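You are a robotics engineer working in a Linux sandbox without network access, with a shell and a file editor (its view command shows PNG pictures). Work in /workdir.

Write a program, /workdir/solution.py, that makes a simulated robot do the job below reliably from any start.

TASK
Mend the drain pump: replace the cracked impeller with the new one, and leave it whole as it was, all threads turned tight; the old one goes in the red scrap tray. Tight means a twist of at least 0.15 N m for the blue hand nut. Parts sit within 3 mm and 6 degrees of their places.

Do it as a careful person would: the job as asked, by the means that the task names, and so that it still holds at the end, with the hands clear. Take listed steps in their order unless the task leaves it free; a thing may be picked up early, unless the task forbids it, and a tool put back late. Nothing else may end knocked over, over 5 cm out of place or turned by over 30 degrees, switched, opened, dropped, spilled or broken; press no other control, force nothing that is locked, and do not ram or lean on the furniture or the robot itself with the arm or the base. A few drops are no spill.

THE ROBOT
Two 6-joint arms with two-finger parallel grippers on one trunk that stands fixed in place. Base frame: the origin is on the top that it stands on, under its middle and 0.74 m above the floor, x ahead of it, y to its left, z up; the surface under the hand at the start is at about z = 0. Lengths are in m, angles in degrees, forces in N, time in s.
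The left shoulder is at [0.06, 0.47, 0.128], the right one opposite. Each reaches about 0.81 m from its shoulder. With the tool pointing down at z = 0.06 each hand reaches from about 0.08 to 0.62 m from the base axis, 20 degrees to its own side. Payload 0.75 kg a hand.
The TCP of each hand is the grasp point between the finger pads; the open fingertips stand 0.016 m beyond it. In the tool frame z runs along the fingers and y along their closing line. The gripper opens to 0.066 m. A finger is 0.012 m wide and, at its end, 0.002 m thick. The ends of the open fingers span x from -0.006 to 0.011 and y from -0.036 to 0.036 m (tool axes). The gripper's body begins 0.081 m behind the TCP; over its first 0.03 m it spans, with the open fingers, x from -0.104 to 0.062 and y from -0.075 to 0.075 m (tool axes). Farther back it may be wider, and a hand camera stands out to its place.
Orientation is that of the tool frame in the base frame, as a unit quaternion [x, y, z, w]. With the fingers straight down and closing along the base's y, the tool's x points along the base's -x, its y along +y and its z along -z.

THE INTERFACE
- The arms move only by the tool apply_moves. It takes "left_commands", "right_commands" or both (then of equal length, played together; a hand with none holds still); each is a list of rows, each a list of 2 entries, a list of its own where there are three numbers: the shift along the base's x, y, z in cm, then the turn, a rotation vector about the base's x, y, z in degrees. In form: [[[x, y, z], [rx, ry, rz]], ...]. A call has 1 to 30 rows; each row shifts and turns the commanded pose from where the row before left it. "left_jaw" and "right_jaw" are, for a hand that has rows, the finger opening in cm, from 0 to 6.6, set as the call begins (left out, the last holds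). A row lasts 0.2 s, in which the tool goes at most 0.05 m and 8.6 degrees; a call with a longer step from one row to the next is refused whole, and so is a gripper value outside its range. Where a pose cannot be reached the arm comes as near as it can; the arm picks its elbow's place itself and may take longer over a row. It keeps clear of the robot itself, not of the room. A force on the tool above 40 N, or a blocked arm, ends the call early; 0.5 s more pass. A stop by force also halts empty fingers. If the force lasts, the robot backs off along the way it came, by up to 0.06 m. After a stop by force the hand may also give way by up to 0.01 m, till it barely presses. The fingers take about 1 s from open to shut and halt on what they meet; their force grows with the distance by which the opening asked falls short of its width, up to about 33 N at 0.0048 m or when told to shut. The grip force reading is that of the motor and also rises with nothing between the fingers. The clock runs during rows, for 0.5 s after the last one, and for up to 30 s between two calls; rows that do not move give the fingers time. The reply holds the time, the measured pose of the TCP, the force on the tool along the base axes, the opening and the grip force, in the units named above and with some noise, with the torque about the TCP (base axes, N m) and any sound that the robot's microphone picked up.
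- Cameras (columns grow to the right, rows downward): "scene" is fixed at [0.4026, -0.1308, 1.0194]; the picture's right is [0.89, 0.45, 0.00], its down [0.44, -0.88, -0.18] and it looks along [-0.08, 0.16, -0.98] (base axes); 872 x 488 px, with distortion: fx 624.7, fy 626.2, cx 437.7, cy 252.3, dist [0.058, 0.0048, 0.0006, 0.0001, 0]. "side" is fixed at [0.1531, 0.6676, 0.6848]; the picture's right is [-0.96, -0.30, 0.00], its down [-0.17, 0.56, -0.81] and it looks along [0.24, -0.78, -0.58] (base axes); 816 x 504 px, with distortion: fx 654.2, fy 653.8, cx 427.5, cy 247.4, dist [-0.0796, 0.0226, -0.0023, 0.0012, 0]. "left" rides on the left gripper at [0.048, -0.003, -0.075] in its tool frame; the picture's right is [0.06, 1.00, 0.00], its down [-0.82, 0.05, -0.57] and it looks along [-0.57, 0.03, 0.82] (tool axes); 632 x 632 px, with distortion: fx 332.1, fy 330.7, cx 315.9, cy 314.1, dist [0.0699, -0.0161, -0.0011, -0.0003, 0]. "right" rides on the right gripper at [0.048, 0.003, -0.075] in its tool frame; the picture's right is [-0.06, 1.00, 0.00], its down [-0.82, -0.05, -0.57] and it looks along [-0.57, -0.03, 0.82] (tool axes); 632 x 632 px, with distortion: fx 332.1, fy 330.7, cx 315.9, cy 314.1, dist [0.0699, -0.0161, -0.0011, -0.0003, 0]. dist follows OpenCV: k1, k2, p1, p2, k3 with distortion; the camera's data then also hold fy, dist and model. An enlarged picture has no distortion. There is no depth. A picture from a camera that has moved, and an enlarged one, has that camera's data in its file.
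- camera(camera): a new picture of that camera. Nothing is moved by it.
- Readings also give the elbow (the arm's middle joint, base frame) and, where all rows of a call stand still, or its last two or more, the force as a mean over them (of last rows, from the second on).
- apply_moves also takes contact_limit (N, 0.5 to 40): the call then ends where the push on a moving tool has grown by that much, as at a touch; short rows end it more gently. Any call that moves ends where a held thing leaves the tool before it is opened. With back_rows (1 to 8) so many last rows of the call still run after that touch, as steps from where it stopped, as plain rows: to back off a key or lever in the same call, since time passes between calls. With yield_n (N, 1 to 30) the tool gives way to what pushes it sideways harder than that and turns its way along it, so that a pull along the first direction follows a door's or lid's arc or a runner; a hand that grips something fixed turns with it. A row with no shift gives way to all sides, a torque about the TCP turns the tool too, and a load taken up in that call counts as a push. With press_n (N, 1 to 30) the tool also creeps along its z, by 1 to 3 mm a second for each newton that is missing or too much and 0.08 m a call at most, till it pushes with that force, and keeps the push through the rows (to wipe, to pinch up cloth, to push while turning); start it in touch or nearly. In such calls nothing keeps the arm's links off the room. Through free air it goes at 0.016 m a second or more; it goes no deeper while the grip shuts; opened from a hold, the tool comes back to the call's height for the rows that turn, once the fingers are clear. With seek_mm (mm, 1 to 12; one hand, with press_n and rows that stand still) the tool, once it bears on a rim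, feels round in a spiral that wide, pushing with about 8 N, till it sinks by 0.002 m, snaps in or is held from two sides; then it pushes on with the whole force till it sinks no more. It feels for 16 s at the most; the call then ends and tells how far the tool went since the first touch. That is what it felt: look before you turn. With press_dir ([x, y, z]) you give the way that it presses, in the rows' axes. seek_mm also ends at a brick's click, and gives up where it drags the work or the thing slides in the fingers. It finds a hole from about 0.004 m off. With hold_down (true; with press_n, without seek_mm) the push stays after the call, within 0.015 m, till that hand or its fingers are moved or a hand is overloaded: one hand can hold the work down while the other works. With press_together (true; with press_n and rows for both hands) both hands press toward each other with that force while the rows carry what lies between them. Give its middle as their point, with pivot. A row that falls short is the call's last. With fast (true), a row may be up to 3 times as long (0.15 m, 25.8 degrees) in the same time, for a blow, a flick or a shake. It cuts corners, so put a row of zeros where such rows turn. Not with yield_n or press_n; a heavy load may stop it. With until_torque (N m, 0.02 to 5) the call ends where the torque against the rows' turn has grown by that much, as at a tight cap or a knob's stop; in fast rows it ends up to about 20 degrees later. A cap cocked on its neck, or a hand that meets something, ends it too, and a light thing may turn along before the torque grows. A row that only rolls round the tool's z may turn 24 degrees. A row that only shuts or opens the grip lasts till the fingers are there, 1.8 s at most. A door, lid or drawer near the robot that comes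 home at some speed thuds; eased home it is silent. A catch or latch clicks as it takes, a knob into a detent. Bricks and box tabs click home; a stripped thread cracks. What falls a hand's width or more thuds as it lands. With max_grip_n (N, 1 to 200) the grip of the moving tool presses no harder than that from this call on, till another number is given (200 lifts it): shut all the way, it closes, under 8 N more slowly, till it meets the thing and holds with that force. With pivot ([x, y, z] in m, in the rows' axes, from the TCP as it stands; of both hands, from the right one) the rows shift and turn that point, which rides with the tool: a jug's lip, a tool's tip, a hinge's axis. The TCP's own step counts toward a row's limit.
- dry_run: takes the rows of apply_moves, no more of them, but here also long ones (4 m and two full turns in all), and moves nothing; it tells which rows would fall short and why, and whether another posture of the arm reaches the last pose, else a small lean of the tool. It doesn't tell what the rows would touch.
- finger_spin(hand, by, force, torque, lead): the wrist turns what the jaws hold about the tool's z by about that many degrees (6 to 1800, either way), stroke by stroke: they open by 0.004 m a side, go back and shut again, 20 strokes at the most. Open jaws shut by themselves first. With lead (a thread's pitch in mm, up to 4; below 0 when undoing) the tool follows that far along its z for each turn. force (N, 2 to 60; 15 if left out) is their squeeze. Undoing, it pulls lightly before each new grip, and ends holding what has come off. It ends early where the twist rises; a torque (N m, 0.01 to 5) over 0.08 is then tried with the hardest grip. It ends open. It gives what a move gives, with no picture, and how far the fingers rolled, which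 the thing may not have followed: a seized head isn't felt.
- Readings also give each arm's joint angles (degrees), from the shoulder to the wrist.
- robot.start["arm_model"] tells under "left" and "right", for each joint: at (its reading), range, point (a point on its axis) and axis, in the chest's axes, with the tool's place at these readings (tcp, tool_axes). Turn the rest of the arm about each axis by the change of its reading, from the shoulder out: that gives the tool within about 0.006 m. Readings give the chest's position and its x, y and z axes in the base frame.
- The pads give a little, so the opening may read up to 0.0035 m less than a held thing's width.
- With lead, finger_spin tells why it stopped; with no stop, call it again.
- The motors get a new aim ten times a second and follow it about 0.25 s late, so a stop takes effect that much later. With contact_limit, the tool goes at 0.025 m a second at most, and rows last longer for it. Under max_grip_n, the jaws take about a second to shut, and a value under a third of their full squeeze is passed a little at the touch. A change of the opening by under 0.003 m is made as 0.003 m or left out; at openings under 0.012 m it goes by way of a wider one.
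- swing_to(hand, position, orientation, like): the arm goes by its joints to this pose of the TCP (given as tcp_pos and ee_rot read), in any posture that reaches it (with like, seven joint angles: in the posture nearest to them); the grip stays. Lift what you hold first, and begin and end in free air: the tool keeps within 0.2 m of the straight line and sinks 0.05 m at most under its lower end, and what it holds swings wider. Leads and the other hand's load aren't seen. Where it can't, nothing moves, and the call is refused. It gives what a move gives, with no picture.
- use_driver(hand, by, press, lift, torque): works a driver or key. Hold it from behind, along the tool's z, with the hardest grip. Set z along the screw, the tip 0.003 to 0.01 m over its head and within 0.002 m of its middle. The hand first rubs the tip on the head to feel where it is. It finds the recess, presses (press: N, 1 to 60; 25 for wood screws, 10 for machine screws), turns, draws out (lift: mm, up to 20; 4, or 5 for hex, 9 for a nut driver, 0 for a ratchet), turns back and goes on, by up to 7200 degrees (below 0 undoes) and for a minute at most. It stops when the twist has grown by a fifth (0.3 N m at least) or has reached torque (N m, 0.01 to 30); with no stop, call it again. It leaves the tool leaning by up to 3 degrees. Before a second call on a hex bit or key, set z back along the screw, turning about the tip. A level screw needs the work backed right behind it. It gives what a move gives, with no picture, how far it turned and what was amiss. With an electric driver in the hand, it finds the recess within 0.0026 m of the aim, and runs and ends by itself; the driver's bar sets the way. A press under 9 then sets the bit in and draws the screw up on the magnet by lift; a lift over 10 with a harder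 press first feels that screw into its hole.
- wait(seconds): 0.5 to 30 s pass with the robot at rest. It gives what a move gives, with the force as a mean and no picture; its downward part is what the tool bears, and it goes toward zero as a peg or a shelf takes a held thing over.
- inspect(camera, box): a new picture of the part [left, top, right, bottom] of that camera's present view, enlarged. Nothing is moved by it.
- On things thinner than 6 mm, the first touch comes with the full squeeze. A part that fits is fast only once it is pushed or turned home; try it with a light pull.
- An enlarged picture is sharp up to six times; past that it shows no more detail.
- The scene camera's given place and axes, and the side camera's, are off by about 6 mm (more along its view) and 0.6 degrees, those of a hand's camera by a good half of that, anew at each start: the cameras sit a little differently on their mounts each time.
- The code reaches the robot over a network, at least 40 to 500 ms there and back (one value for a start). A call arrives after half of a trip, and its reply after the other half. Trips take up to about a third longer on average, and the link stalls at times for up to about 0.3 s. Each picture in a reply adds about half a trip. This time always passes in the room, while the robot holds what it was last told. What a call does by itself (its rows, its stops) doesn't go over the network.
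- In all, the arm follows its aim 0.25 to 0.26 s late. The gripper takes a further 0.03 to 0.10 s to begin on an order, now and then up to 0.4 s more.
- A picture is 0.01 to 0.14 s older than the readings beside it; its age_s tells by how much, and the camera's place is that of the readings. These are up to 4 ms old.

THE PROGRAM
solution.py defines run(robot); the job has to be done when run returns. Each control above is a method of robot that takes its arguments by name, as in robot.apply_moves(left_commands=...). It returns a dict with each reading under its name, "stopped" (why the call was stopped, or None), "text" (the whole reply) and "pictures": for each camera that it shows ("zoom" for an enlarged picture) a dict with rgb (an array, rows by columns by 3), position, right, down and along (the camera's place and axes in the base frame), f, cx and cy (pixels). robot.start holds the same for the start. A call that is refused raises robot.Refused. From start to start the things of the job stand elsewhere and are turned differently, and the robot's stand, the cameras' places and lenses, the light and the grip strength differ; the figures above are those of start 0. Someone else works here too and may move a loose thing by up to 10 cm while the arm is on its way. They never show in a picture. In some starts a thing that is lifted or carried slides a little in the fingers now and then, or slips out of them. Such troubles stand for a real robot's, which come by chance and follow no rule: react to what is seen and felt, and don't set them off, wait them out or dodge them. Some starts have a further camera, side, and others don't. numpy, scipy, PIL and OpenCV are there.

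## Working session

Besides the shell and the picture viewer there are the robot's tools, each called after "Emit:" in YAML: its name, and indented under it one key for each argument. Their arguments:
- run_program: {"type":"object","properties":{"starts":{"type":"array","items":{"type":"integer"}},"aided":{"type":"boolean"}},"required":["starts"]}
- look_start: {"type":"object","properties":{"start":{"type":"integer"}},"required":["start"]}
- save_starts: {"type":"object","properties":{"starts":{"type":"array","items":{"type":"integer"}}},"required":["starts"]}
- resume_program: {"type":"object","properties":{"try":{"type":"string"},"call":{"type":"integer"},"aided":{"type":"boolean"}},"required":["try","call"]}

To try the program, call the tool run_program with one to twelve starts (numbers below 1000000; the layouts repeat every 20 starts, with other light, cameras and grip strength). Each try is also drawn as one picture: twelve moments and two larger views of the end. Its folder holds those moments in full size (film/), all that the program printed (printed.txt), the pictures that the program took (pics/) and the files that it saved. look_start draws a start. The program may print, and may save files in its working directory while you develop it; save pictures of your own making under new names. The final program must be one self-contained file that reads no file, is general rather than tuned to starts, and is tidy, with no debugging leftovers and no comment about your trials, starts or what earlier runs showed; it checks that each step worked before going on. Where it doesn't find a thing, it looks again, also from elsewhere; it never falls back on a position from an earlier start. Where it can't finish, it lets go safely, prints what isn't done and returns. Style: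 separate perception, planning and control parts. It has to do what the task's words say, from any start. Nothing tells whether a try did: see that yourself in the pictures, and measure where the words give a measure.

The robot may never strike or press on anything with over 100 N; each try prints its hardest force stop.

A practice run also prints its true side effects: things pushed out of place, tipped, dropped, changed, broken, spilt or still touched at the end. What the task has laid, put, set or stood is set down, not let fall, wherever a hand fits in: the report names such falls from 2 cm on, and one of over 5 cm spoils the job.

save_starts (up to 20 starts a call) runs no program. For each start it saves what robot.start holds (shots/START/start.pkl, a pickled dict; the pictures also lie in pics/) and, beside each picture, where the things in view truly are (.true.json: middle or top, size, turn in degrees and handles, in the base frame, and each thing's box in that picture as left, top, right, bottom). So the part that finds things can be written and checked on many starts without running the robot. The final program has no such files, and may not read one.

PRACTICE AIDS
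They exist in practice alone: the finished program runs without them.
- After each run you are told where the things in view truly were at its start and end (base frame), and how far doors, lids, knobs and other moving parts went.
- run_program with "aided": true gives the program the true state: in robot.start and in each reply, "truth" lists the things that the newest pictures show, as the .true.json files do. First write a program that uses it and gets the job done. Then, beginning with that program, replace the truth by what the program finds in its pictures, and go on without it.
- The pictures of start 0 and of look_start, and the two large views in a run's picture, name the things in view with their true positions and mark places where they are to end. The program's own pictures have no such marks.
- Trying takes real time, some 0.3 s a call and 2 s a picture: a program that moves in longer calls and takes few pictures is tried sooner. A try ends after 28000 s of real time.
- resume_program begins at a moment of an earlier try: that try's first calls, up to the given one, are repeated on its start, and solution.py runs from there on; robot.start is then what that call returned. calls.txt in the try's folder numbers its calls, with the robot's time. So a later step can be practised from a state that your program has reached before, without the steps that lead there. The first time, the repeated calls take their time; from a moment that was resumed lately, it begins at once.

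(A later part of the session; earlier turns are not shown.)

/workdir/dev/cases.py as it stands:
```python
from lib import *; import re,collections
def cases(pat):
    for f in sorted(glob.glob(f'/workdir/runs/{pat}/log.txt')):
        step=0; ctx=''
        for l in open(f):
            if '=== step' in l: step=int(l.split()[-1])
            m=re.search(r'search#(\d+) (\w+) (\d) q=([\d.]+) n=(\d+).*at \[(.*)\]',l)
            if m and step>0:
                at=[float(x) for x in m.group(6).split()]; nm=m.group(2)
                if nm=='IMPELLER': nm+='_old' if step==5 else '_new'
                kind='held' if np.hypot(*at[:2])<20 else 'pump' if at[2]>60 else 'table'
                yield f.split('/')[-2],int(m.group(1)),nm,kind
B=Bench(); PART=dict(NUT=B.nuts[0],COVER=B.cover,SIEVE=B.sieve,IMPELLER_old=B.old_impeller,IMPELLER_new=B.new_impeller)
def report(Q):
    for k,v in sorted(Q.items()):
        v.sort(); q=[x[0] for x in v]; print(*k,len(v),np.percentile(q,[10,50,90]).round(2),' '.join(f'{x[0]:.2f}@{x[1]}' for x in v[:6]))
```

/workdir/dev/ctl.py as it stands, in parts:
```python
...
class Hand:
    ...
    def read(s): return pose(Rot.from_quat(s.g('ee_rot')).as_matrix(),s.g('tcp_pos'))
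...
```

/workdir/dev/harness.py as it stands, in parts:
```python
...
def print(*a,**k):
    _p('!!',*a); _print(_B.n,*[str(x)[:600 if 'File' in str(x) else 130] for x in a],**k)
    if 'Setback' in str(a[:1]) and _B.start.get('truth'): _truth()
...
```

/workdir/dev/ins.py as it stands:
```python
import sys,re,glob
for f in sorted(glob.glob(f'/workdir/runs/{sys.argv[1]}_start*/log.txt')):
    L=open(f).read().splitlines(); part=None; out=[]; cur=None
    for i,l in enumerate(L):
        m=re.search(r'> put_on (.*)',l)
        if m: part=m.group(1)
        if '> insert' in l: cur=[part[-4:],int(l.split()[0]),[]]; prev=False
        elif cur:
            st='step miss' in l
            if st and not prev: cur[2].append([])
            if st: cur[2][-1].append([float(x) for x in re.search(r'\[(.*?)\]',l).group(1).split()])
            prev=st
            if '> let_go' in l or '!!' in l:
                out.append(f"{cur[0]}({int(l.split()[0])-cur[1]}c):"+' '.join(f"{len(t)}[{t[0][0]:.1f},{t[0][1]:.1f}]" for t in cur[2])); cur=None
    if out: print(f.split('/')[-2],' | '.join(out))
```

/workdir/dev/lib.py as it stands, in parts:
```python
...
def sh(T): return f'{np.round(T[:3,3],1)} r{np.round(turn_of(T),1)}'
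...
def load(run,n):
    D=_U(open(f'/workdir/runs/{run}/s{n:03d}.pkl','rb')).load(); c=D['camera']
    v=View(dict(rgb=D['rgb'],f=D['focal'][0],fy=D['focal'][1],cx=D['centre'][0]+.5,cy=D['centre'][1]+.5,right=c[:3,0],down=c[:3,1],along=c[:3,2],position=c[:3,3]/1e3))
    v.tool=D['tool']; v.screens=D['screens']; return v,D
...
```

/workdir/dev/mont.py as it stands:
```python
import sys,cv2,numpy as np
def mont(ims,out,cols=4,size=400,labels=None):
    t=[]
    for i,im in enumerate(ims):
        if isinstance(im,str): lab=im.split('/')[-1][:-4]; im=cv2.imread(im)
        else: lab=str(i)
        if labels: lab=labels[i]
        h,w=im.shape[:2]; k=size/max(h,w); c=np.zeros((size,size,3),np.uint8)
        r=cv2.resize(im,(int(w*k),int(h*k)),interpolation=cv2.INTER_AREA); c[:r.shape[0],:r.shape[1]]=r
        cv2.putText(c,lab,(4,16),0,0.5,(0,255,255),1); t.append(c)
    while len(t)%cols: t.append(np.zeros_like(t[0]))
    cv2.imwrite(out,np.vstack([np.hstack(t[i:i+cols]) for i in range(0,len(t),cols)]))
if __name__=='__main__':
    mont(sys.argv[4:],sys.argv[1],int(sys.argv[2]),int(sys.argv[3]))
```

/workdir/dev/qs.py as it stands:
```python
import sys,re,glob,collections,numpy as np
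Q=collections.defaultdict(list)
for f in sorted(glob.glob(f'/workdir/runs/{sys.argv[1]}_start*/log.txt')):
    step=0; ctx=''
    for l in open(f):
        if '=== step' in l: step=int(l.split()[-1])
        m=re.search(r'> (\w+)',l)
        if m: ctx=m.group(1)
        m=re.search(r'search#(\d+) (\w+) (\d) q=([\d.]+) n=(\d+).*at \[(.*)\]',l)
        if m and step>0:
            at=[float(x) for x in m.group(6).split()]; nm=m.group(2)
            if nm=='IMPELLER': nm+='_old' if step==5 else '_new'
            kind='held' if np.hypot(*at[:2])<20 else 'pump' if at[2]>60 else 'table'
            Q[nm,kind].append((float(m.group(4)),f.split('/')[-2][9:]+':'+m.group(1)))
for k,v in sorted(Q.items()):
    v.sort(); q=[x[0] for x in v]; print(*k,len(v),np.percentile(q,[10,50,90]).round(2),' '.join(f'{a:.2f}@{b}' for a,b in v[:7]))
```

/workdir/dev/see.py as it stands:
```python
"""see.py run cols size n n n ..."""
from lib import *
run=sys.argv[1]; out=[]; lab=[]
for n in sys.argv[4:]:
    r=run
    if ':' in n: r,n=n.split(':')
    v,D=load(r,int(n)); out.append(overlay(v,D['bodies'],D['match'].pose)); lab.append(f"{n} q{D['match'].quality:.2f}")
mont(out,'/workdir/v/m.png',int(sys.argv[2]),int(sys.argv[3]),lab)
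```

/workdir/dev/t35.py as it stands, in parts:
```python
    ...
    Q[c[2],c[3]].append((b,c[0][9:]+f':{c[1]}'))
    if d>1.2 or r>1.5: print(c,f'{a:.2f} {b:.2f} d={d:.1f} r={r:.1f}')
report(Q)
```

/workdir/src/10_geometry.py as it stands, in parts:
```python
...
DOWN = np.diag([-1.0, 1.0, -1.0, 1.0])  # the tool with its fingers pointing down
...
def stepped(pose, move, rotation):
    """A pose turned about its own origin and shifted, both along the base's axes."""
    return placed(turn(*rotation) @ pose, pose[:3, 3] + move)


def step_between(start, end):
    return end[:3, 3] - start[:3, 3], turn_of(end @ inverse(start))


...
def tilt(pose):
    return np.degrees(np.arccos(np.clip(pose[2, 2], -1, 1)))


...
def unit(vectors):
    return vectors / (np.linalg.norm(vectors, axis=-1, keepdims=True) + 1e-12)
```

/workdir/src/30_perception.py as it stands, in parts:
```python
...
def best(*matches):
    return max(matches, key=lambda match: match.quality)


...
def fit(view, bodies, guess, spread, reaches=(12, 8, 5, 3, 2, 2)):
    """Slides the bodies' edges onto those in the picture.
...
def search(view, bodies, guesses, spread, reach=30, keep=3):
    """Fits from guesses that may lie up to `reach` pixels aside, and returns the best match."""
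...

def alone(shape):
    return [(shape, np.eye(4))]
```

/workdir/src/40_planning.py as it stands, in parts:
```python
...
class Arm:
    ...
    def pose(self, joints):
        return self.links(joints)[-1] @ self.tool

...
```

```bash
cd /workdir; cat > dev/t43.py <<'E'
import re,glob,numpy as np,collections
np.set_printoptions(linewidth=200,suppress=True,precision=1)
for f in sorted(glob.glob('/workdir/runs/026_start*/log.txt')):
    L=open(f).read().splitlines(); on=False; seq=[]; free=[]; bias=[]
    for l in L:
        m=re.search(r'bias \[(.*)\]',l)
        if m: bias.append([float(x) for x in m.group(1).split()])
        if '> set_down' in l: on=True; seq=[]
        m=re.search(r'step miss \[(.*?)\] z (\S+) F \[(.*?)\]',l)
        if on and m: seq.append([float(m.group(1).split()[2]),float(m.group(2)),float(m.group(3).split()[2])])
        if on and ('> let_go' in l or '!!' in l):
            on=False; s=np.array(seq)
            if len(s)>5: free+=list(s[s[:,1]>s[-1,1]+8])
    fr=np.array(free); print(f.split('/')[-2],len(fr),'lag',np.percentile(fr[:,0],[0,5,50,95,100]),'Fz',np.percentile(fr[:,2],[0,5,50,95,100]),'bias',np.min(bias,0),np.max(bias,0))
E
python3 dev/t43.py; python3 dev/ins.py 026; sed -i 's/^/ /' /dev/null; python3 dev/qs.py 026
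```

```text
026_start20 28 lag [-2.  -1.4  0.2  2.9  3.3] Fz [-1.5 -0.6  1.9  3.1  3.5] bias [-0.7 -2.2 -2.4 -0.8  0.  -0.7] [ 0.7 -0.3  0.6  0.5  1.7  0.7]
026_start21 25 lag [-1.8 -1.6 -0.2  3.5  3.8] Fz [0.9 1.4 2.4 3.3 3.4] bias [-0.6 -5.4 -2.1 -2.4 -5.5 -0.6] [ 1.  -0.1  6.9  1.   1.   0.3]
026_start22 26 lag [-2.5 -2.3 -0.6  1.5  1.6] Fz [1.  1.4 2.6 3.5 3.7] bias [-0.5 -2.  -1.8 -0.7 -0.5 -0.4] [0.4 0.  1.  0.3 1.1 0.4]
026_start23 40 lag [-2.8 -2.   0.3  3.   4.4] Fz [-1.2  0.1  2.1  2.9  3.7] bias [-0.9 -3.  -1.  -0.8 -3.6 -2.4] [ 0.4 -0.3  4.4  1.2  1.   0.6]
026_start26 19 lag [-2.6 -2.2 -1.5 -0.5 -0.2] Fz [-0.4  1.3  2.3  2.9  3.4] bias [-0.3 -1.6 -2.  -0.5  0.  -0.5] [ 0.3 -0.2  0.1  0.4  1.1  0.4]
026_start27 22 lag [-2.6 -2.5 -1.6 -0.3  1.3] Fz [2.1 2.2 2.5 3.2 4.1] bias [-0.6 -1.9 -1.6 -0.5  0.  -0.5] [ 0.4 -0.3  0.1  0.4  1.   0.6]
026_start28 61 lag [-2.8 -2.5 -0.9  0.8  1.5] Fz [1.  1.6 2.5 3.1 3.6] bias [-0.3 -1.5 -1.4 -0.8 -0.4 -0.6] [0.4 0.  0.4 0.4 0.9 0.7]
026_start31 23 lag [-2.7 -2.7 -1.1  0.8  1.2] Fz [-1.4  0.7  2.5  3.4  3.8] bias [-1.2 -2.7 -0.9 -0.7 -2.2 -2.2] [ 0.4 -0.2  2.2  1.1  1.   0.4]
026_start34 33 lag [-3.2 -2.4 -1.2  1.1  2.7] Fz [-4.6  0.5  2.5  3.4  3.7] bias [-0.5 -2.1 -2.1 -0.6 -0.1 -0.5] [ 0.5 -0.3  0.3  0.3  1.   0.7]
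026_start35 24 lag [-2.8 -2.7 -1.4  0.3  1. ] Fz [-1.3 -0.1  2.3  2.9  3.8] bias [-0.6 -2.7 -1.4 -0.7 -1.7 -0.6] [ 0.6 -0.   2.   0.3  1.3  1.5]
026_start38 22 lag [-3.2 -2.1 -1.1 -0.   0. ] Fz [1.5 1.6 2.5 3.2 3.4] bias [-0.6 -1.7 -2.  -0.7 -0.1 -0.6] [ 0.3 -0.2  0.   0.3  1.3  0.8]
026_start39 21 lag [-2.7 -2.7 -2.1 -0.7 -0.6] Fz [-2.   1.7  2.4  3.5  3.5] bias [-0.6 -2.1 -1.  -0.7 -2.  -1.6] [ 0.5 -0.   1.9  0.9  0.6  0.6]
026_start23 ller(19c):7[-0.4,1.1] | ieve(27c):3[0.6,-0.4] 4[1.4,-1.0] | over(32c):9[-0.3,0.3] |  nut(16c):6[-0.8,0.5] |  nut(28c):5[0.0,0.4]
026_start31 ller(13c):7[0.8,0.3] | ieve(17c):4[-0.1,-0.2] | over(17c):8[-0.0,-0.7] |  nut(17c):6[-0.9,-0.6] |  nut(23c):6[-0.3,0.2]
026_start35 ller(37c):7[-0.4,-0.9] | ieve(24c):2[1.2,-1.6] 3[1.5,-1.6] 4[1.4,0.2] | over(16c):9[-0.8,0.9] |  nut(27c):5[0.2,-0.3] |  nut(12c):4[0.9,-0.4]
026_start39 ller(19c):8[-0.0,-0.1] | ieve(17c):3[0.2,0.2] 4[0.8,-0.2] | over(18c):9[0.1,-0.6] |  nut(16c):6[-0.2,-0.2] |  nut(17c):6[0.1,1.3]
COVER held 59 [0.55 0.77 0.83] 0.49@23:26 0.50@23:27 0.52@31:21 0.52@31:22 0.53@23:93 0.54@23:25 0.55@23:92
COVER pump 4 [0.74 0.76 0.78] 0.73@39:80 0.76@31:76 0.77@23:96 0.78@35:85
COVER table 25 [0.68 0.76 0.81] 0.48@31:23 0.62@35:24 0.66@35:25 0.71@39:68 0.71@39:69 0.73@31:24 0.73@39:20
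IMPELLER_new held 31 [0.55 0.69 0.81] 0.50@39:48 0.52@39:49 0.53@39:42 0.55@39:43 0.56@39:41 0.57@39:40 0.58@39:45
IMPELLER_new pump 4 [0.63 0.84 0.89] 0.55@39:52 0.82@35:59 0.87@31:50 0.90@23:64
IMPELLER_new table 10 [0.72 0.8  0.89] 0.71@35:40 0.72@35:39 0.72@39:39 0.73@39:38 0.79@31:41 0.80@23:51 0.83@35:38
IMPELLER_old held 42 [0.63 0.72 0.82] 0.56@21:35 0.59@34:35 0.59@34:36 0.63@27:30 0.63@27:31 0.67@20:30 0.67@28:41
IMPELLER_old table 23 [0.62 0.77 0.86] 0.00@21:37 0.60@28:42 0.62@27:32 0.62@34:37 0.70@23:44 0.70@23:45 0.72@38:34
NUT held 100 [0.74 0.83 0.94] 0.71@39:106 0.71@39:87 0.71@39:88 0.72@31:9 0.72@39:105 0.73@23:125 0.73@31:14
NUT pump 16 [0.84 0.89 0.92] 0.80@31:111 0.84@31:89 0.84@39:113 0.86@39:93 0.87@31:106 0.87@35:115 0.87@35:119
NUT table 40 [0.85 0.91 0.95] 0.77@31:78 0.80@31:95 0.82@23:98 0.83@39:14 0.85@39:81 0.86@23:114 0.86@39:82
PUMP table 268 [0.75 0.9  0.95] 0.56@35:34 0.62@38:29 0.64@38:30 0.65@31:33 0.65@31:34 0.66@38:27 0.67@38:28
SIEVE held 49 [0.82 0.9  0.93] 0.67@31:60 0.71@39:61 0.76@23:76 0.79@31:61 0.80@39:62 0.82@27:23 0.82@39:64
SIEVE pump 4 [0.81 0.88 0.95] 0.79@39:67 0.85@31:64 0.90@23:79 0.97@35:74
SIEVE table 21 [0.84 0.93 0.96] 0.69@39:54 0.70@39:55 0.84@39:26 0.85@39:53 0.89@31:52 0.90@31:51 0.91@23:66sed: couldn't edit /dev/null: not a regular file
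```

```bash
cd /workdir/dev; python3 - <<'E'
from lib import *
for n in (33,34): v,D=load('026_start21',n); print(sh(v.tool))
E
python3 see.py 026_start21 3 520 33 34 36 026_start39:48 026_start23:26 026_start31:23 026_start35:34 026_start39:52 026_start38:29
```

```text
[326.   46.5 112.4] r[-22.6 170.1   2.2]
[327.1  45.2 101.6] r[-22.4 171.4  -0.7]
```

View /workdir/v/m.png

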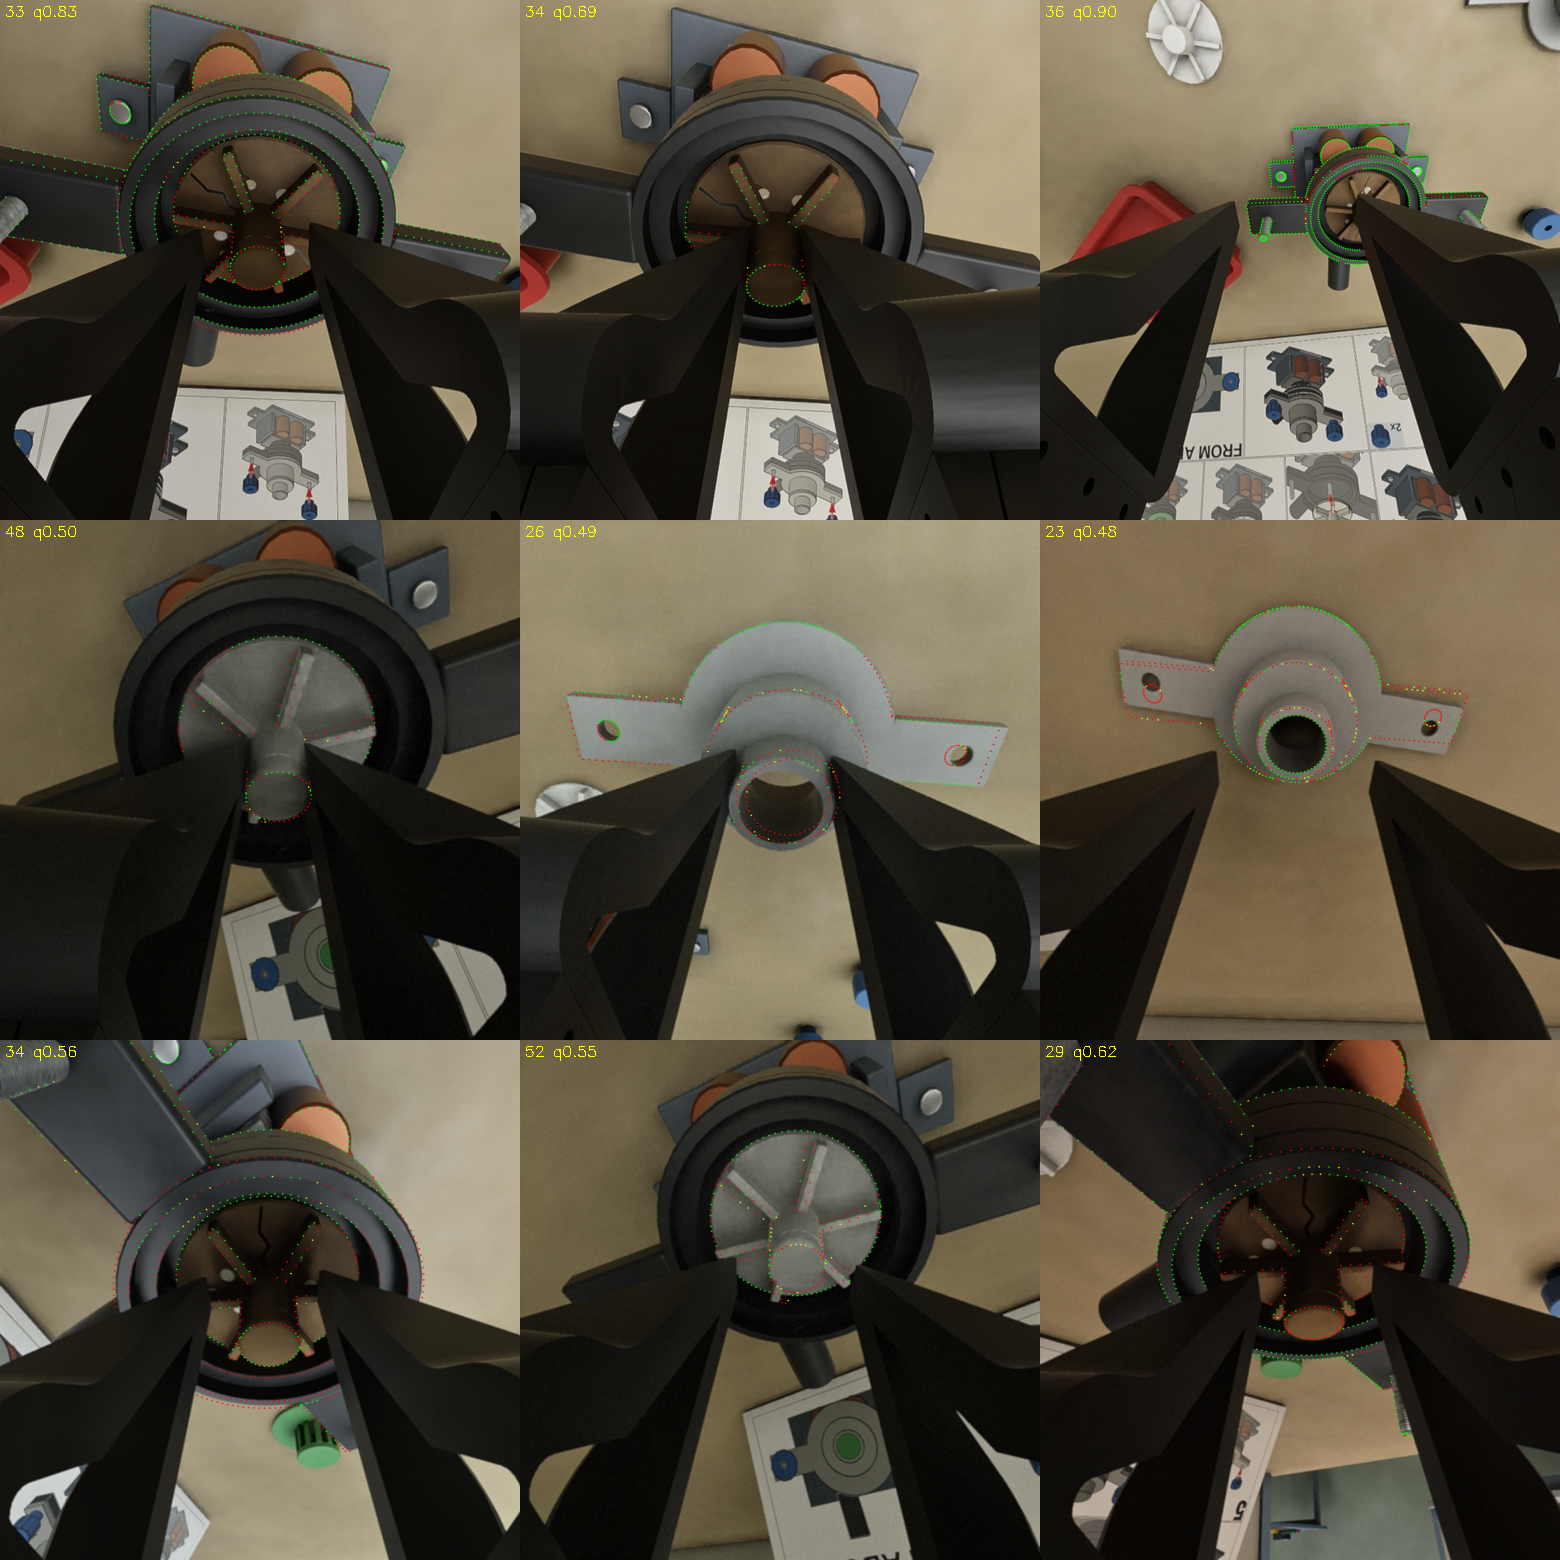

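```bash
cd /workdir/dev; cat > t44.py <<'E'
from cases import *
import sys
for f in sorted(glob.glob(f'/workdir/runs/{sys.argv[1]}_start*/log.txt')):
    run=f.split('/')[-2]; T=open(f).read(); out=[]
    for st,nm in ((3,'COVER'),(4,'SIEVE'),(5,'IMPELLER')):
        if f'=== step {st}' not in T: continue
        m=re.search(r'search#(\d+) '+nm,T.split(f'=== step {st}')[1]); v,D=load(run,int(m.group(1)))
        p=v.tool@D['match'].pose; out.append(f'{nm} z={p[2,3]:.1f} lean={tilt(v.tool@DOWN):.0f}')
    print(run,*out)
E
python3 t44.py 026; python3 t44.py 025; python3 see.py 026_start23 3 520 24 25 27 92 026_start31:21 026_start31:22
```

```text
026_start20 COVER z=123.1 lean=0 SIEVE z=99.1 lean=1 IMPELLER z=106.3 lean=8
026_start21 COVER z=122.8 lean=0 SIEVE z=97.2 lean=0 IMPELLER z=75.7 lean=7
026_start22 COVER z=124.5 lean=0 SIEVE z=99.1 lean=0 IMPELLER z=107.2 lean=8
026_start23 COVER z=121.3 lean=0 SIEVE z=98.5 lean=0 IMPELLER z=104.2 lean=16
026_start26 COVER z=124.0 lean=0 SIEVE z=100.2 lean=0 IMPELLER z=102.3 lean=0
026_start27 COVER z=125.5 lean=0 SIEVE z=95.9 lean=0 IMPELLER z=102.7 lean=16
026_start28 COVER z=124.4 lean=0 SIEVE z=101.1 lean=0 IMPELLER z=102.8 lean=15
026_start31 COVER z=119.9 lean=1 SIEVE z=99.3 lean=1 IMPELLER z=101.7 lean=16
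026_start34 COVER z=124.3 lean=0 SIEVE z=100.8 lean=0 IMPELLER z=106.2 lean=8
026_start35 COVER z=119.7 lean=0 SIEVE z=103.9 lean=0 IMPELLER z=106.6 lean=8
026_start38 COVER z=120.6 lean=0 SIEVE z=102.9 lean=0 IMPELLER z=102.2 lean=23
026_start39 COVER z=123.5 lean=0 SIEVE z=100.2 lean=0 IMPELLER z=104.0 lean=17
025_start0 COVER z=121.4 lean=1 SIEVE z=98.7 lean=0 IMPELLER z=105.3 lean=17
025_start1 COVER z=123.0 lean=0 SIEVE z=101.4 lean=1 IMPELLER z=93.6 lean=8
025_start10 COVER z=123.1 lean=0 SIEVE z=102.4 lean=0 IMPELLER z=100.6 lean=16
025_start11
025_start2
025_start3 COVER z=122.8 lean=1 SIEVE z=99.5 lean=0 IMPELLER z=104.9 lean=16
025_start4 COVER z=122.4 lean=0 SIEVE z=98.5 lean=0 IMPELLER z=104.2 lean=8
025_start5 COVER z=121.2 lean=0 SIEVE z=96.9 lean=1 IMPELLER z=100.4 lean=16
025_start6Traceback (most recent call last):
  File "/workdir/dev/t44.py", line 7, in <module>
    m=re.search(r'search#(\d+) '+nm,T.split(f'=== step {st}')[1]); v,D=load(run,int(m.group(1)))
                                                                                    ^^^^^^^
AttributeError: 'NoneType' object has no attribute 'group'
```

View /workdir/v/m.png

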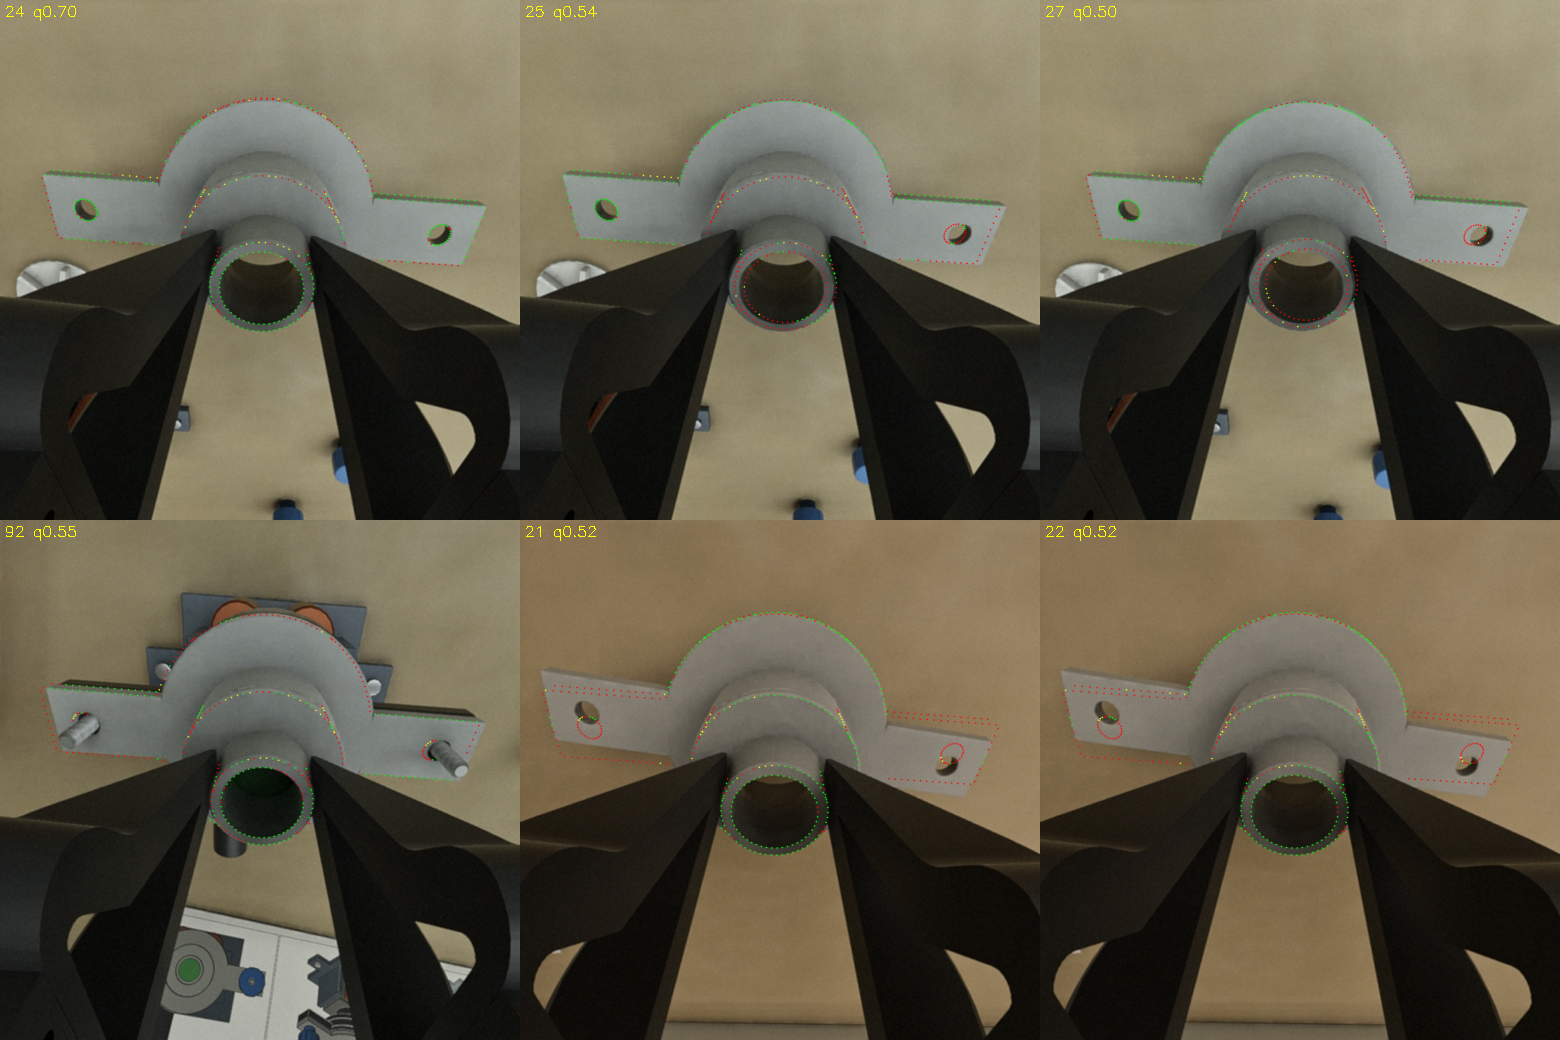

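```bash
cd /workdir; python3 - <<'E'
def sub(f,a,b,n=1):
    s=open(f).read(); assert s.count(a)>=1,(f,a); open(f,'w').write(s.replace(a,b) if n==0 else s.replace(a,b,n))
f='src/30_perception.py'
sub(f,'''def alone(shape):''','''def polish(view, bodies, match, spread):
    """Fits anew from poses round a match while that improves it, since a fit may catch on neighbouring edges."""
    ray = unit(match.pose[:3, 3] - view.camera[:3, 3])
    nudges = [(ray * depth, np.zeros(3)) for depth in (-5, -2.5, 2.5, 5)]
    nudges += [(np.zeros(3), axis * angle) for axis, limit in zip(np.eye(3), spread[3:])
               for angle in (-6, -2.5, 2.5, 6) if abs(angle) <= 1.5 * limit]
    for _ in range(4):
        if not 0.2 < match.quality < 0.88:
            break
        better = best(*[fit(view, bodies, stepped(match.pose, *nudge), spread, reaches=(8, 5, 3, 2, 2))
                        for nudge in nudges])
        if better.quality < match.quality + 0.015:
            break
        match = better
    return match


def alone(shape):''')
E
cd dev; cat > t45.py <<'E'
from cases import *
from multiprocessing import Pool
import time
def one(c):
    run,n,nm,kind=c; v,D=load(run,n); a=D['match']; t=time.process_time()
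    b=polish(v,D['bodies'],a,D['spread'])
    d=step_between(a.pose,b.pose); return c,a.quality,b.quality,d,time.process_time()-t
C=[c for c in cases('026_start*')]
Q=collections.defaultdict(list); T=collections.defaultdict(list)
for c,a,b,d,t in Pool(2).map(one,C):
    Q[c[2],c[3]].append((b,c[0][9:]+f':{c[1]}')); T[c[2]].append(t)
    if b>a+0.03: print(*c,f'{a:.2f} {b:.2f}',d[0].round(1),d[1].round(1))
report(Q); print({k:np.percentile(v,[50,100]).round(2) for k,v in T.items()})
E
time python3 t45.py; grep -h "COVER" ../runs/026_start31/log.txt | head -5 | cut -c1-150
```

```text
026_start20 31 IMPELLER_old held 0.68 0.73 [ 0.  -0.  -0.9] [ 0.  -2.1 -0.2]
026_start20 32 IMPELLER_old held 0.68 0.73 [ 0.8  0.  -1.1] [-0.   0.5  0.3]
026_start21 14 NUT held 0.81 0.86 [-0.7  0.  -0.2] [ 0.  -2.9 -0.1]
026_start21 34 IMPELLER_old held 0.69 0.75 [-0.5  0.2 -1. ] [-0.1 -3.9 -1. ]
026_start21 35 IMPELLER_old held 0.56 0.75 [ 2.7  0.4 -4. ] [-0.  -0.7 -1.9]
026_start22 15 NUT held 0.79 0.88 [-0.6  0.  -0.3] [ 0.  -2.8 -0.2]
026_start22 33 IMPELLER_old table 0.84 0.89 [ 0.  -0.   0.1] [-0.1 -0.6 -0.1]
026_start22 38 IMPELLER_old table 0.81 0.88 [ 0.1 -0.   0.2] [ 0.  -1.4 -0. ]
026_start23 15 NUT held 0.76 0.87 [-0.9  0.  -0. ] [-0.  -3.3  2.5]
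026_start23 25 COVER held 0.54 0.70 [ 0.5  0.1 -1.8] [-1.3 -0.3 -0.4]
026_start23 26 COVER held 0.49 0.69 [ 0.9  0.1 -1.8] [-2.   3.  -0.8]
026_start23 27 COVER held 0.50 0.69 [ 0.7  0.2 -2.4] [-2.   0.1 -0.6]
026_start23 41 IMPELLER_old table 0.76 0.81 [ 0.1 -0.1 -0.2] [-0.2 -0.3 -0.1]
026_start23 44 IMPELLER_old table 0.70 0.76 [-0.1  0.4  0.6] [ 0.3 -0.5  0.7]
026_start23 45 IMPELLER_old table 0.70 0.75 [-0.   0.3  0.4] [ 0.2 -0.7  0.5]
026_start23 46 IMPELLER_old held 0.75 0.80 [0.2 0.  0. ] [-0.1  1.  -0.3]
026_start23 47 IMPELLER_old held 0.74 0.81 [ 0.2  0.  -0. ] [-0.1  0.8 -0.4]
026_start23 53 IMPELLER_new held 0.74 0.78 [ 0.4  0.1 -1.3] [ 0.1  1.9 -1.6]
026_start23 54 IMPELLER_new held 0.74 0.78 [ 0.4  0.  -1.3] [ 0.1  1.9 -1.5]
026_start23 56 IMPELLER_new held 0.76 0.79 [ 0.3  0.1 -0.8] [ 0.   1.2 -1. ]
026_start23 58 IMPELLER_new held 0.73 0.78 [ 0.3  0.1 -0.9] [ 0.1  1.3 -1. ]
026_start23 59 IMPELLER_new held 0.73 0.80 [ 0.2  0.1 -0.6] [ 0.   1.  -0.8]
026_start23 76 SIEVE held 0.76 0.79 [0.  0.  0.1] [-0.   0.1 -0.1]
026_start23 82 COVER held 0.69 0.72 [ 0.1  0.2 -0.1] [-0.2 -0.  -0.1]
026_start23 92 COVER held 0.55 0.78 [ 0.2  1.2 -0.1] [-1.4  0.2 -0.5]
026_start23 93 COVER held 0.53 0.78 [ 0.2  1.2 -0.1] [-1.5  0.2 -0.5]
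026_start23 101 PUMP table 0.75 0.83 [-0.1  0.1  1.4] [0.1 0.1 0.3]
026_start23 114 NUT table 0.86 0.91 [ 0.1 -0.1  0.1] [-0.3 -0.5  0. ]
026_start23 119 PUMP table 0.80 0.91 [-0.  -1.   1.5] [-0.3 -0.1 -0.2]
026_start23 124 NUT held 0.74 0.83 [-0.   0.  -0.1] [-0.  -0.3 -6.1]
026_start23 125 NUT held 0.73 0.84 [-0.2  0.1 -0.1] [-0.1 -0.8 -6.2]
026_start26 25 SIEVE held 0.86 0.90 [-0.  0.  0.] [ 0.1  0.  -2.6]
026_start27 23 SIEVE held 0.82 0.87 [ 0.  -0.1 -0. ] [ 0.2  0.1 -0.7]
026_start27 30 IMPELLER_old held 0.63 0.73 [ 0.1  0.4 -0.1] [0.1 0.3 6.3]
026_start27 31 IMPELLER_old held 0.63 0.73 [ 0.1  0.4 -0.1] [0.1 0.4 6.3]
026_start27 32 IMPELLER_old table 0.62 0.89 [-0.3 -0.1  0.6] [ 0.4  0.5 -7.3]
026_start28 36 PUMP table 0.75 0.84 [-0.1  0.9 -0. ] [0.9 0.  0.3]
026_start28 38 IMPELLER_old held 0.72 0.77 [-0.1  0.3 -0.1] [ 0.  -0.5  6.3]
026_start28 39 IMPELLER_old held 0.73 0.78 [-0.1  0.4 -0.1] [ 0.1 -0.6  6.2]
026_start28 41 IMPELLER_old held 0.67 0.72 [-0.8  0.4  1.4] [0.1 1.1 5.9]
026_start28 42 IMPELLER_old table 0.60 0.86 [-0.6  0.   1.4] [ 0.1  0.9 -3.7]
026_start31 9 NUT held 0.72 0.77 [ 0.   0.1 -0. ] [-0.2  0.   2.6]
026_start31 13 PUMP table 0.82 0.87 [ 0.  -0.7 -0.2] [-0.3 -0.  -0.1]
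026_start31 21 COVER held 0.52 0.83 [0.  0.  0.1] [-0.1  0.1  4.6]
026_start31 22 COVER held 0.52 0.83 [0.  0.  0.1] [-0.1  0.1  4.6]
026_start31 23 COVER table 0.48 0.73 [-0.  -0.1  0.2] [ 0.  -0.1 -4.5]
026_start31 56 SIEVE held 0.87 0.90 [ 0. -0.  0.] [ 0.1 -0.  -2.1]
026_start31 60 SIEVE held 0.67 0.80 [0.1 0.  0.3] [-0.1  3.5 -0.6]
026_start31 78 NUT table 0.77 0.85 [ 0.  -0.   0.1] [-0.  -0.4  2.5]
026_start31 86 NUT held 0.73 0.76 [-0.1  0.  -0. ] [-0.  -0.4 -0. ]
026_start31 92 PUMP table 0.78 0.86 [0.  0.  0.8] [ 0.2 -0.2 -0. ]
026_start31 95 NUT table 0.80 0.86 [ 0.1 -0.   0.1] [-0.  -0.5 -2.5]
026_start31 102 PUMP table 0.87 0.92 [ 0.  -0.9 -0.6] [-0.5  0.  -0.1]
026_start31 104 PUMP table 0.81 0.91 [-0.  -0.9  0.3] [-0.5 -0.1 -0.2]
026_start31 105 PUMP table 0.84 0.92 [-0.1 -1.   1.2] [-0.4  0.  -0.3]
026_start31 110 PUMP table 0.78 0.89 [-0.1 -1.   0.9] [-0.4 -0.1 -0.2]
026_start34 35 IMPELLER_old held 0.59 0.64 [0.  0.5 0.1] [0.1 0.3 6.6]
026_start34 37 IMPELLER_old table 0.62 0.82 [-0.1  0.   0.2] [ 0.1 -0.2 -6.9]
026_start35 14 PUMP table 0.84 0.88 [ 0.1 -0.7 -0.1] [-0.3 -0.1 -0.1]
026_start35 16 NUT held 0.74 0.84 [-0.2 -0.  -0. ] [ 0.  -0.8 -0. ]
026_start35 17 NUT held 0.74 0.84 [-0.2 -0.  -0. ] [ 0.  -0.9 -0. ]
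026_start35 22 COVER held 0.55 0.77 [ 0.8 -0.  -0.2] [-0.   0.7 -2.2]
026_start35 23 COVER held 0.69 0.77 [ 0.8 -0.  -0.3] [-0.   0.7 -0.7]
026_start35 24 COVER table 0.62 0.76 [-0.   0.1  0.2] [ 0.  -0.1  2.3]
026_start35 25 COVER table 0.66 0.76 [-0.   0.1  0.2] [ 0.1 -0.  -0.5]
026_start35 34 PUMP table 0.56 0.70 [-0.2  0.7 -1.2] [0.3 0.2 0.3]
026_start35 41 IMPELLER_new held 0.61 0.65 [-0.4  0.   0.2] [-0.1 -3.4  0.4]
026_start35 56 IMPELLER_new held 0.73 0.78 [ 0.8  0.1 -1.2] [-0.1  0.3  0.2]
026_start35 108 NUT held 0.76 0.86 [-0.1  0.  -0.1] [ 0.  -0.8  2.5]
026_start35 112 NUT held 0.76 0.86 [-0.8  0.1 -0.1] [-0.  -3.2 -2.5]
026_start35 118 PUMP table 0.88 0.93 [ 0.  -0.8 -0.5] [-0.5 -0.  -0. ]
026_start38 34 IMPELLER_old table 0.72 0.79 [-1.5 -0.   1.6] [ 0.3  0.6 -0.1]
026_start39 7 NUT held 0.77 0.82 [-0.1  0.   0. ] [-0.1 -0.2 -2.6]
026_start39 10 PUMP table 0.82 0.85 [ 0.  -0.8 -0.3] [-0.4 -0.  -0.1]
026_start39 11 PUMP table 0.75 0.81 [ 0.  -0.7 -0.3] [-0.3  0.  -0.1]
026_start39 14 NUT table 0.83 0.89 [ 0.  -0.2  0.1] [-0.5 -0.2 -2.5]
026_start39 36 IMPELLER_old table 0.78 0.82 [-1.2  0.1  1.5] [ 0.1  0.1 -0.1]
026_start39 40 IMPELLER_new held 0.57 0.69 [-0.3  0.3 -0.1] [ 0.2 -1.3  6.8]
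026_start39 41 IMPELLER_new held 0.56 0.67 [-0.2  0.2 -0.3] [ 0.  -1.6  7.1]
026_start39 42 IMPELLER_new held 0.53 0.67 [ 0.2 -0.  -0.2] [0.2 1.7 7.1]
026_start39 43 IMPELLER_new held 0.55 0.65 [ 0.1 -0.  -0.2] [0.1 1.3 6.5]
026_start39 45 IMPELLER_new held 0.58 0.64 [ 0.  -0.  -0.3] [0.  0.1 6.5]
026_start39 46 IMPELLER_new held 0.58 0.64 [ 0.  -0.  -0.3] [0.  0.1 6.5]
026_start39 48 IMPELLER_new held 0.50 0.75 [-0.1  0.1 -0.5] [-0.1 -2.3  6.8]
026_start39 49 IMPELLER_new held 0.52 0.73 [-0.2  0.2  0.2] [-0.1 -0.8  6.5]
026_start39 54 SIEVE table 0.69 0.88 [-1.2  0.4  0.9] [ 0.6  1.2 -0.4]
026_start39 55 SIEVE table 0.70 0.88 [-1.2  0.4  1. ] [ 0.6  1.2 -0.7]
026_start39 61 SIEVE held 0.71 0.86 [ 0.7  0.  -0.5] [-0.5  0.6 -2.1]
026_start39 62 SIEVE held 0.80 0.87 [-0.  0.  0.] [-0.2 -0.   0.7]
026_start39 67 SIEVE pump 0.79 0.83 [ 0.1 -0.   0.2] [0.1 0.8 0. ]
026_start39 85 PUMP table 0.70 0.83 [ 0.  -0.   1.7] [ 0.  -0.2  0.1]
026_start39 98 NUT table 0.86 0.92 [ 0.1 -0.2  0.1] [-0.4 -0.4  0.1]
026_start39 105 NUT held 0.72 0.77 [ 0.1 -0.  -0.1] [-0.   0.1 -2.5]
026_start39 106 NUT held 0.71 0.76 [ 0.1 -0.  -0.2] [ 0.  -0.2 -2.5]
026_start39 107 PUMP table 0.83 0.86 [ 0.  -0.7 -0.5] [-0.4  0.  -0.1]
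026_start39 108 PUMP table 0.85 0.88 [ 0.  -0.8 -0.4] [-0.5  0.  -0.1]
COVER held 59 [0.7  0.79 0.83] 0.67@39:71 0.68@39:72 0.69@21:23 0.69@23:26 0.69@23:27 0.69@23:23
COVER pump 4 [0.74 0.76 0.78] 0.73@39:80 0.76@31:76 0.77@23:96 0.78@35:85
COVER table 25 [0.73 0.76 0.81] 0.71@39:69 0.71@39:68 0.73@31:23 0.73@31:24 0.73@39:21 0.73@39:20
IMPELLER_new held 31 [0.65 0.73 0.81] 0.63@35:42 0.64@39:45 0.64@39:46 0.65@39:43 0.65@35:41 0.67@39:41
IMPELLER_new pump 4 [0.64 0.84 0.89] 0.56@39:52 0.82@35:59 0.87@31:50 0.90@23:64
IMPELLER_new table 10 [0.72 0.79 0.89] 0.71@35:40 0.72@35:39 0.73@39:38 0.74@39:39 0.79@31:41 0.80@23:51
IMPELLER_old held 42 [0.69 0.75 0.83] 0.59@34:36 0.64@34:35 0.69@28:40 0.69@20:30 0.69@38:33 0.69@38:32
IMPELLER_old table 23 [0.76 0.82 0.88] 0.00@21:37 0.75@23:45 0.76@23:44 0.76@31:39 0.77@22:34 0.77@22:35
NUT held 100 [0.76 0.85 0.94] 0.71@39:88 0.73@31:81 0.73@31:14 0.73@39:87 0.74@31:8 0.74@31:85
NUT pump 16 [0.84 0.89 0.92] 0.80@31:111 0.84@39:113 0.84@31:89 0.86@39:93 0.87@35:119 0.87@31:106
NUT table 40 [0.86 0.92 0.95] 0.84@23:98 0.85@31:78 0.85@39:81 0.86@39:82 0.86@31:95 0.87@35:106
PUMP table 268 [0.78 0.9  0.95] 0.62@38:29 0.64@38:30 0.65@31:33 0.65@31:34 0.66@38:27 0.67@38:28
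SIEVE held 49 [0.86 0.9  0.93] 0.79@31:61 0.79@23:76 0.80@31:60 0.82@39:64 0.85@39:59 0.86@39:61
SIEVE pump 4 [0.84 0.88 0.95] 0.83@39:67 0.85@31:64 0.90@23:79 0.97@35:74
SIEVE table 21 [0.88 0.93 0.96] 0.84@39:26 0.85@39:53 0.88@39:54 0.88@39:55 0.89@31:52 0.90@31:51
{'PUMP': array([0.  , 1.01]), 'NUT': array([0.12, 0.56]), 'COVER': array([0.27, 1.04]), 'SIEVE': array([0.  , 0.44]), 'IMPELLER_old': array([0.16, 0.45]), 'IMPELLER_new': array([0.16, 0.65])}
 216  315.9     search#20 COVER 1 q=0.80 n=438 d [-0.2 -0.   0.1] [ 0.  -0.1 -0.1] at [-0.6 -0.  55.1]
 219  321.7     search#21 COVER 1 q=0.52 n=439 d [-0.   0.   0.4] [-0.  -0.2  0. ] at [-0.6  0.  55.5]
 219  321.7     search#22 COVER 1 q=0.52 n=439 d [23.5  0.  11. ] [-0.  29.8  0. ] at [-0.6  0.  55.5]
 233  335.4     search#23 COVER 1 q=0.48 n=538 d [ 1.2 -0.7 -0.7] [-0.5 -0.9 -0.7] at [483.3 338.3  -0.7]
 233  335.4     search#24 COVER 1 q=0.73 n=538 d [ 1.1 -0.7  7.5] [ -1.5   0.8 174.9] at [483.3 338.3  -0.5]
real	1m11.179s
user	2m1.841s
sys	0m1.007s
```

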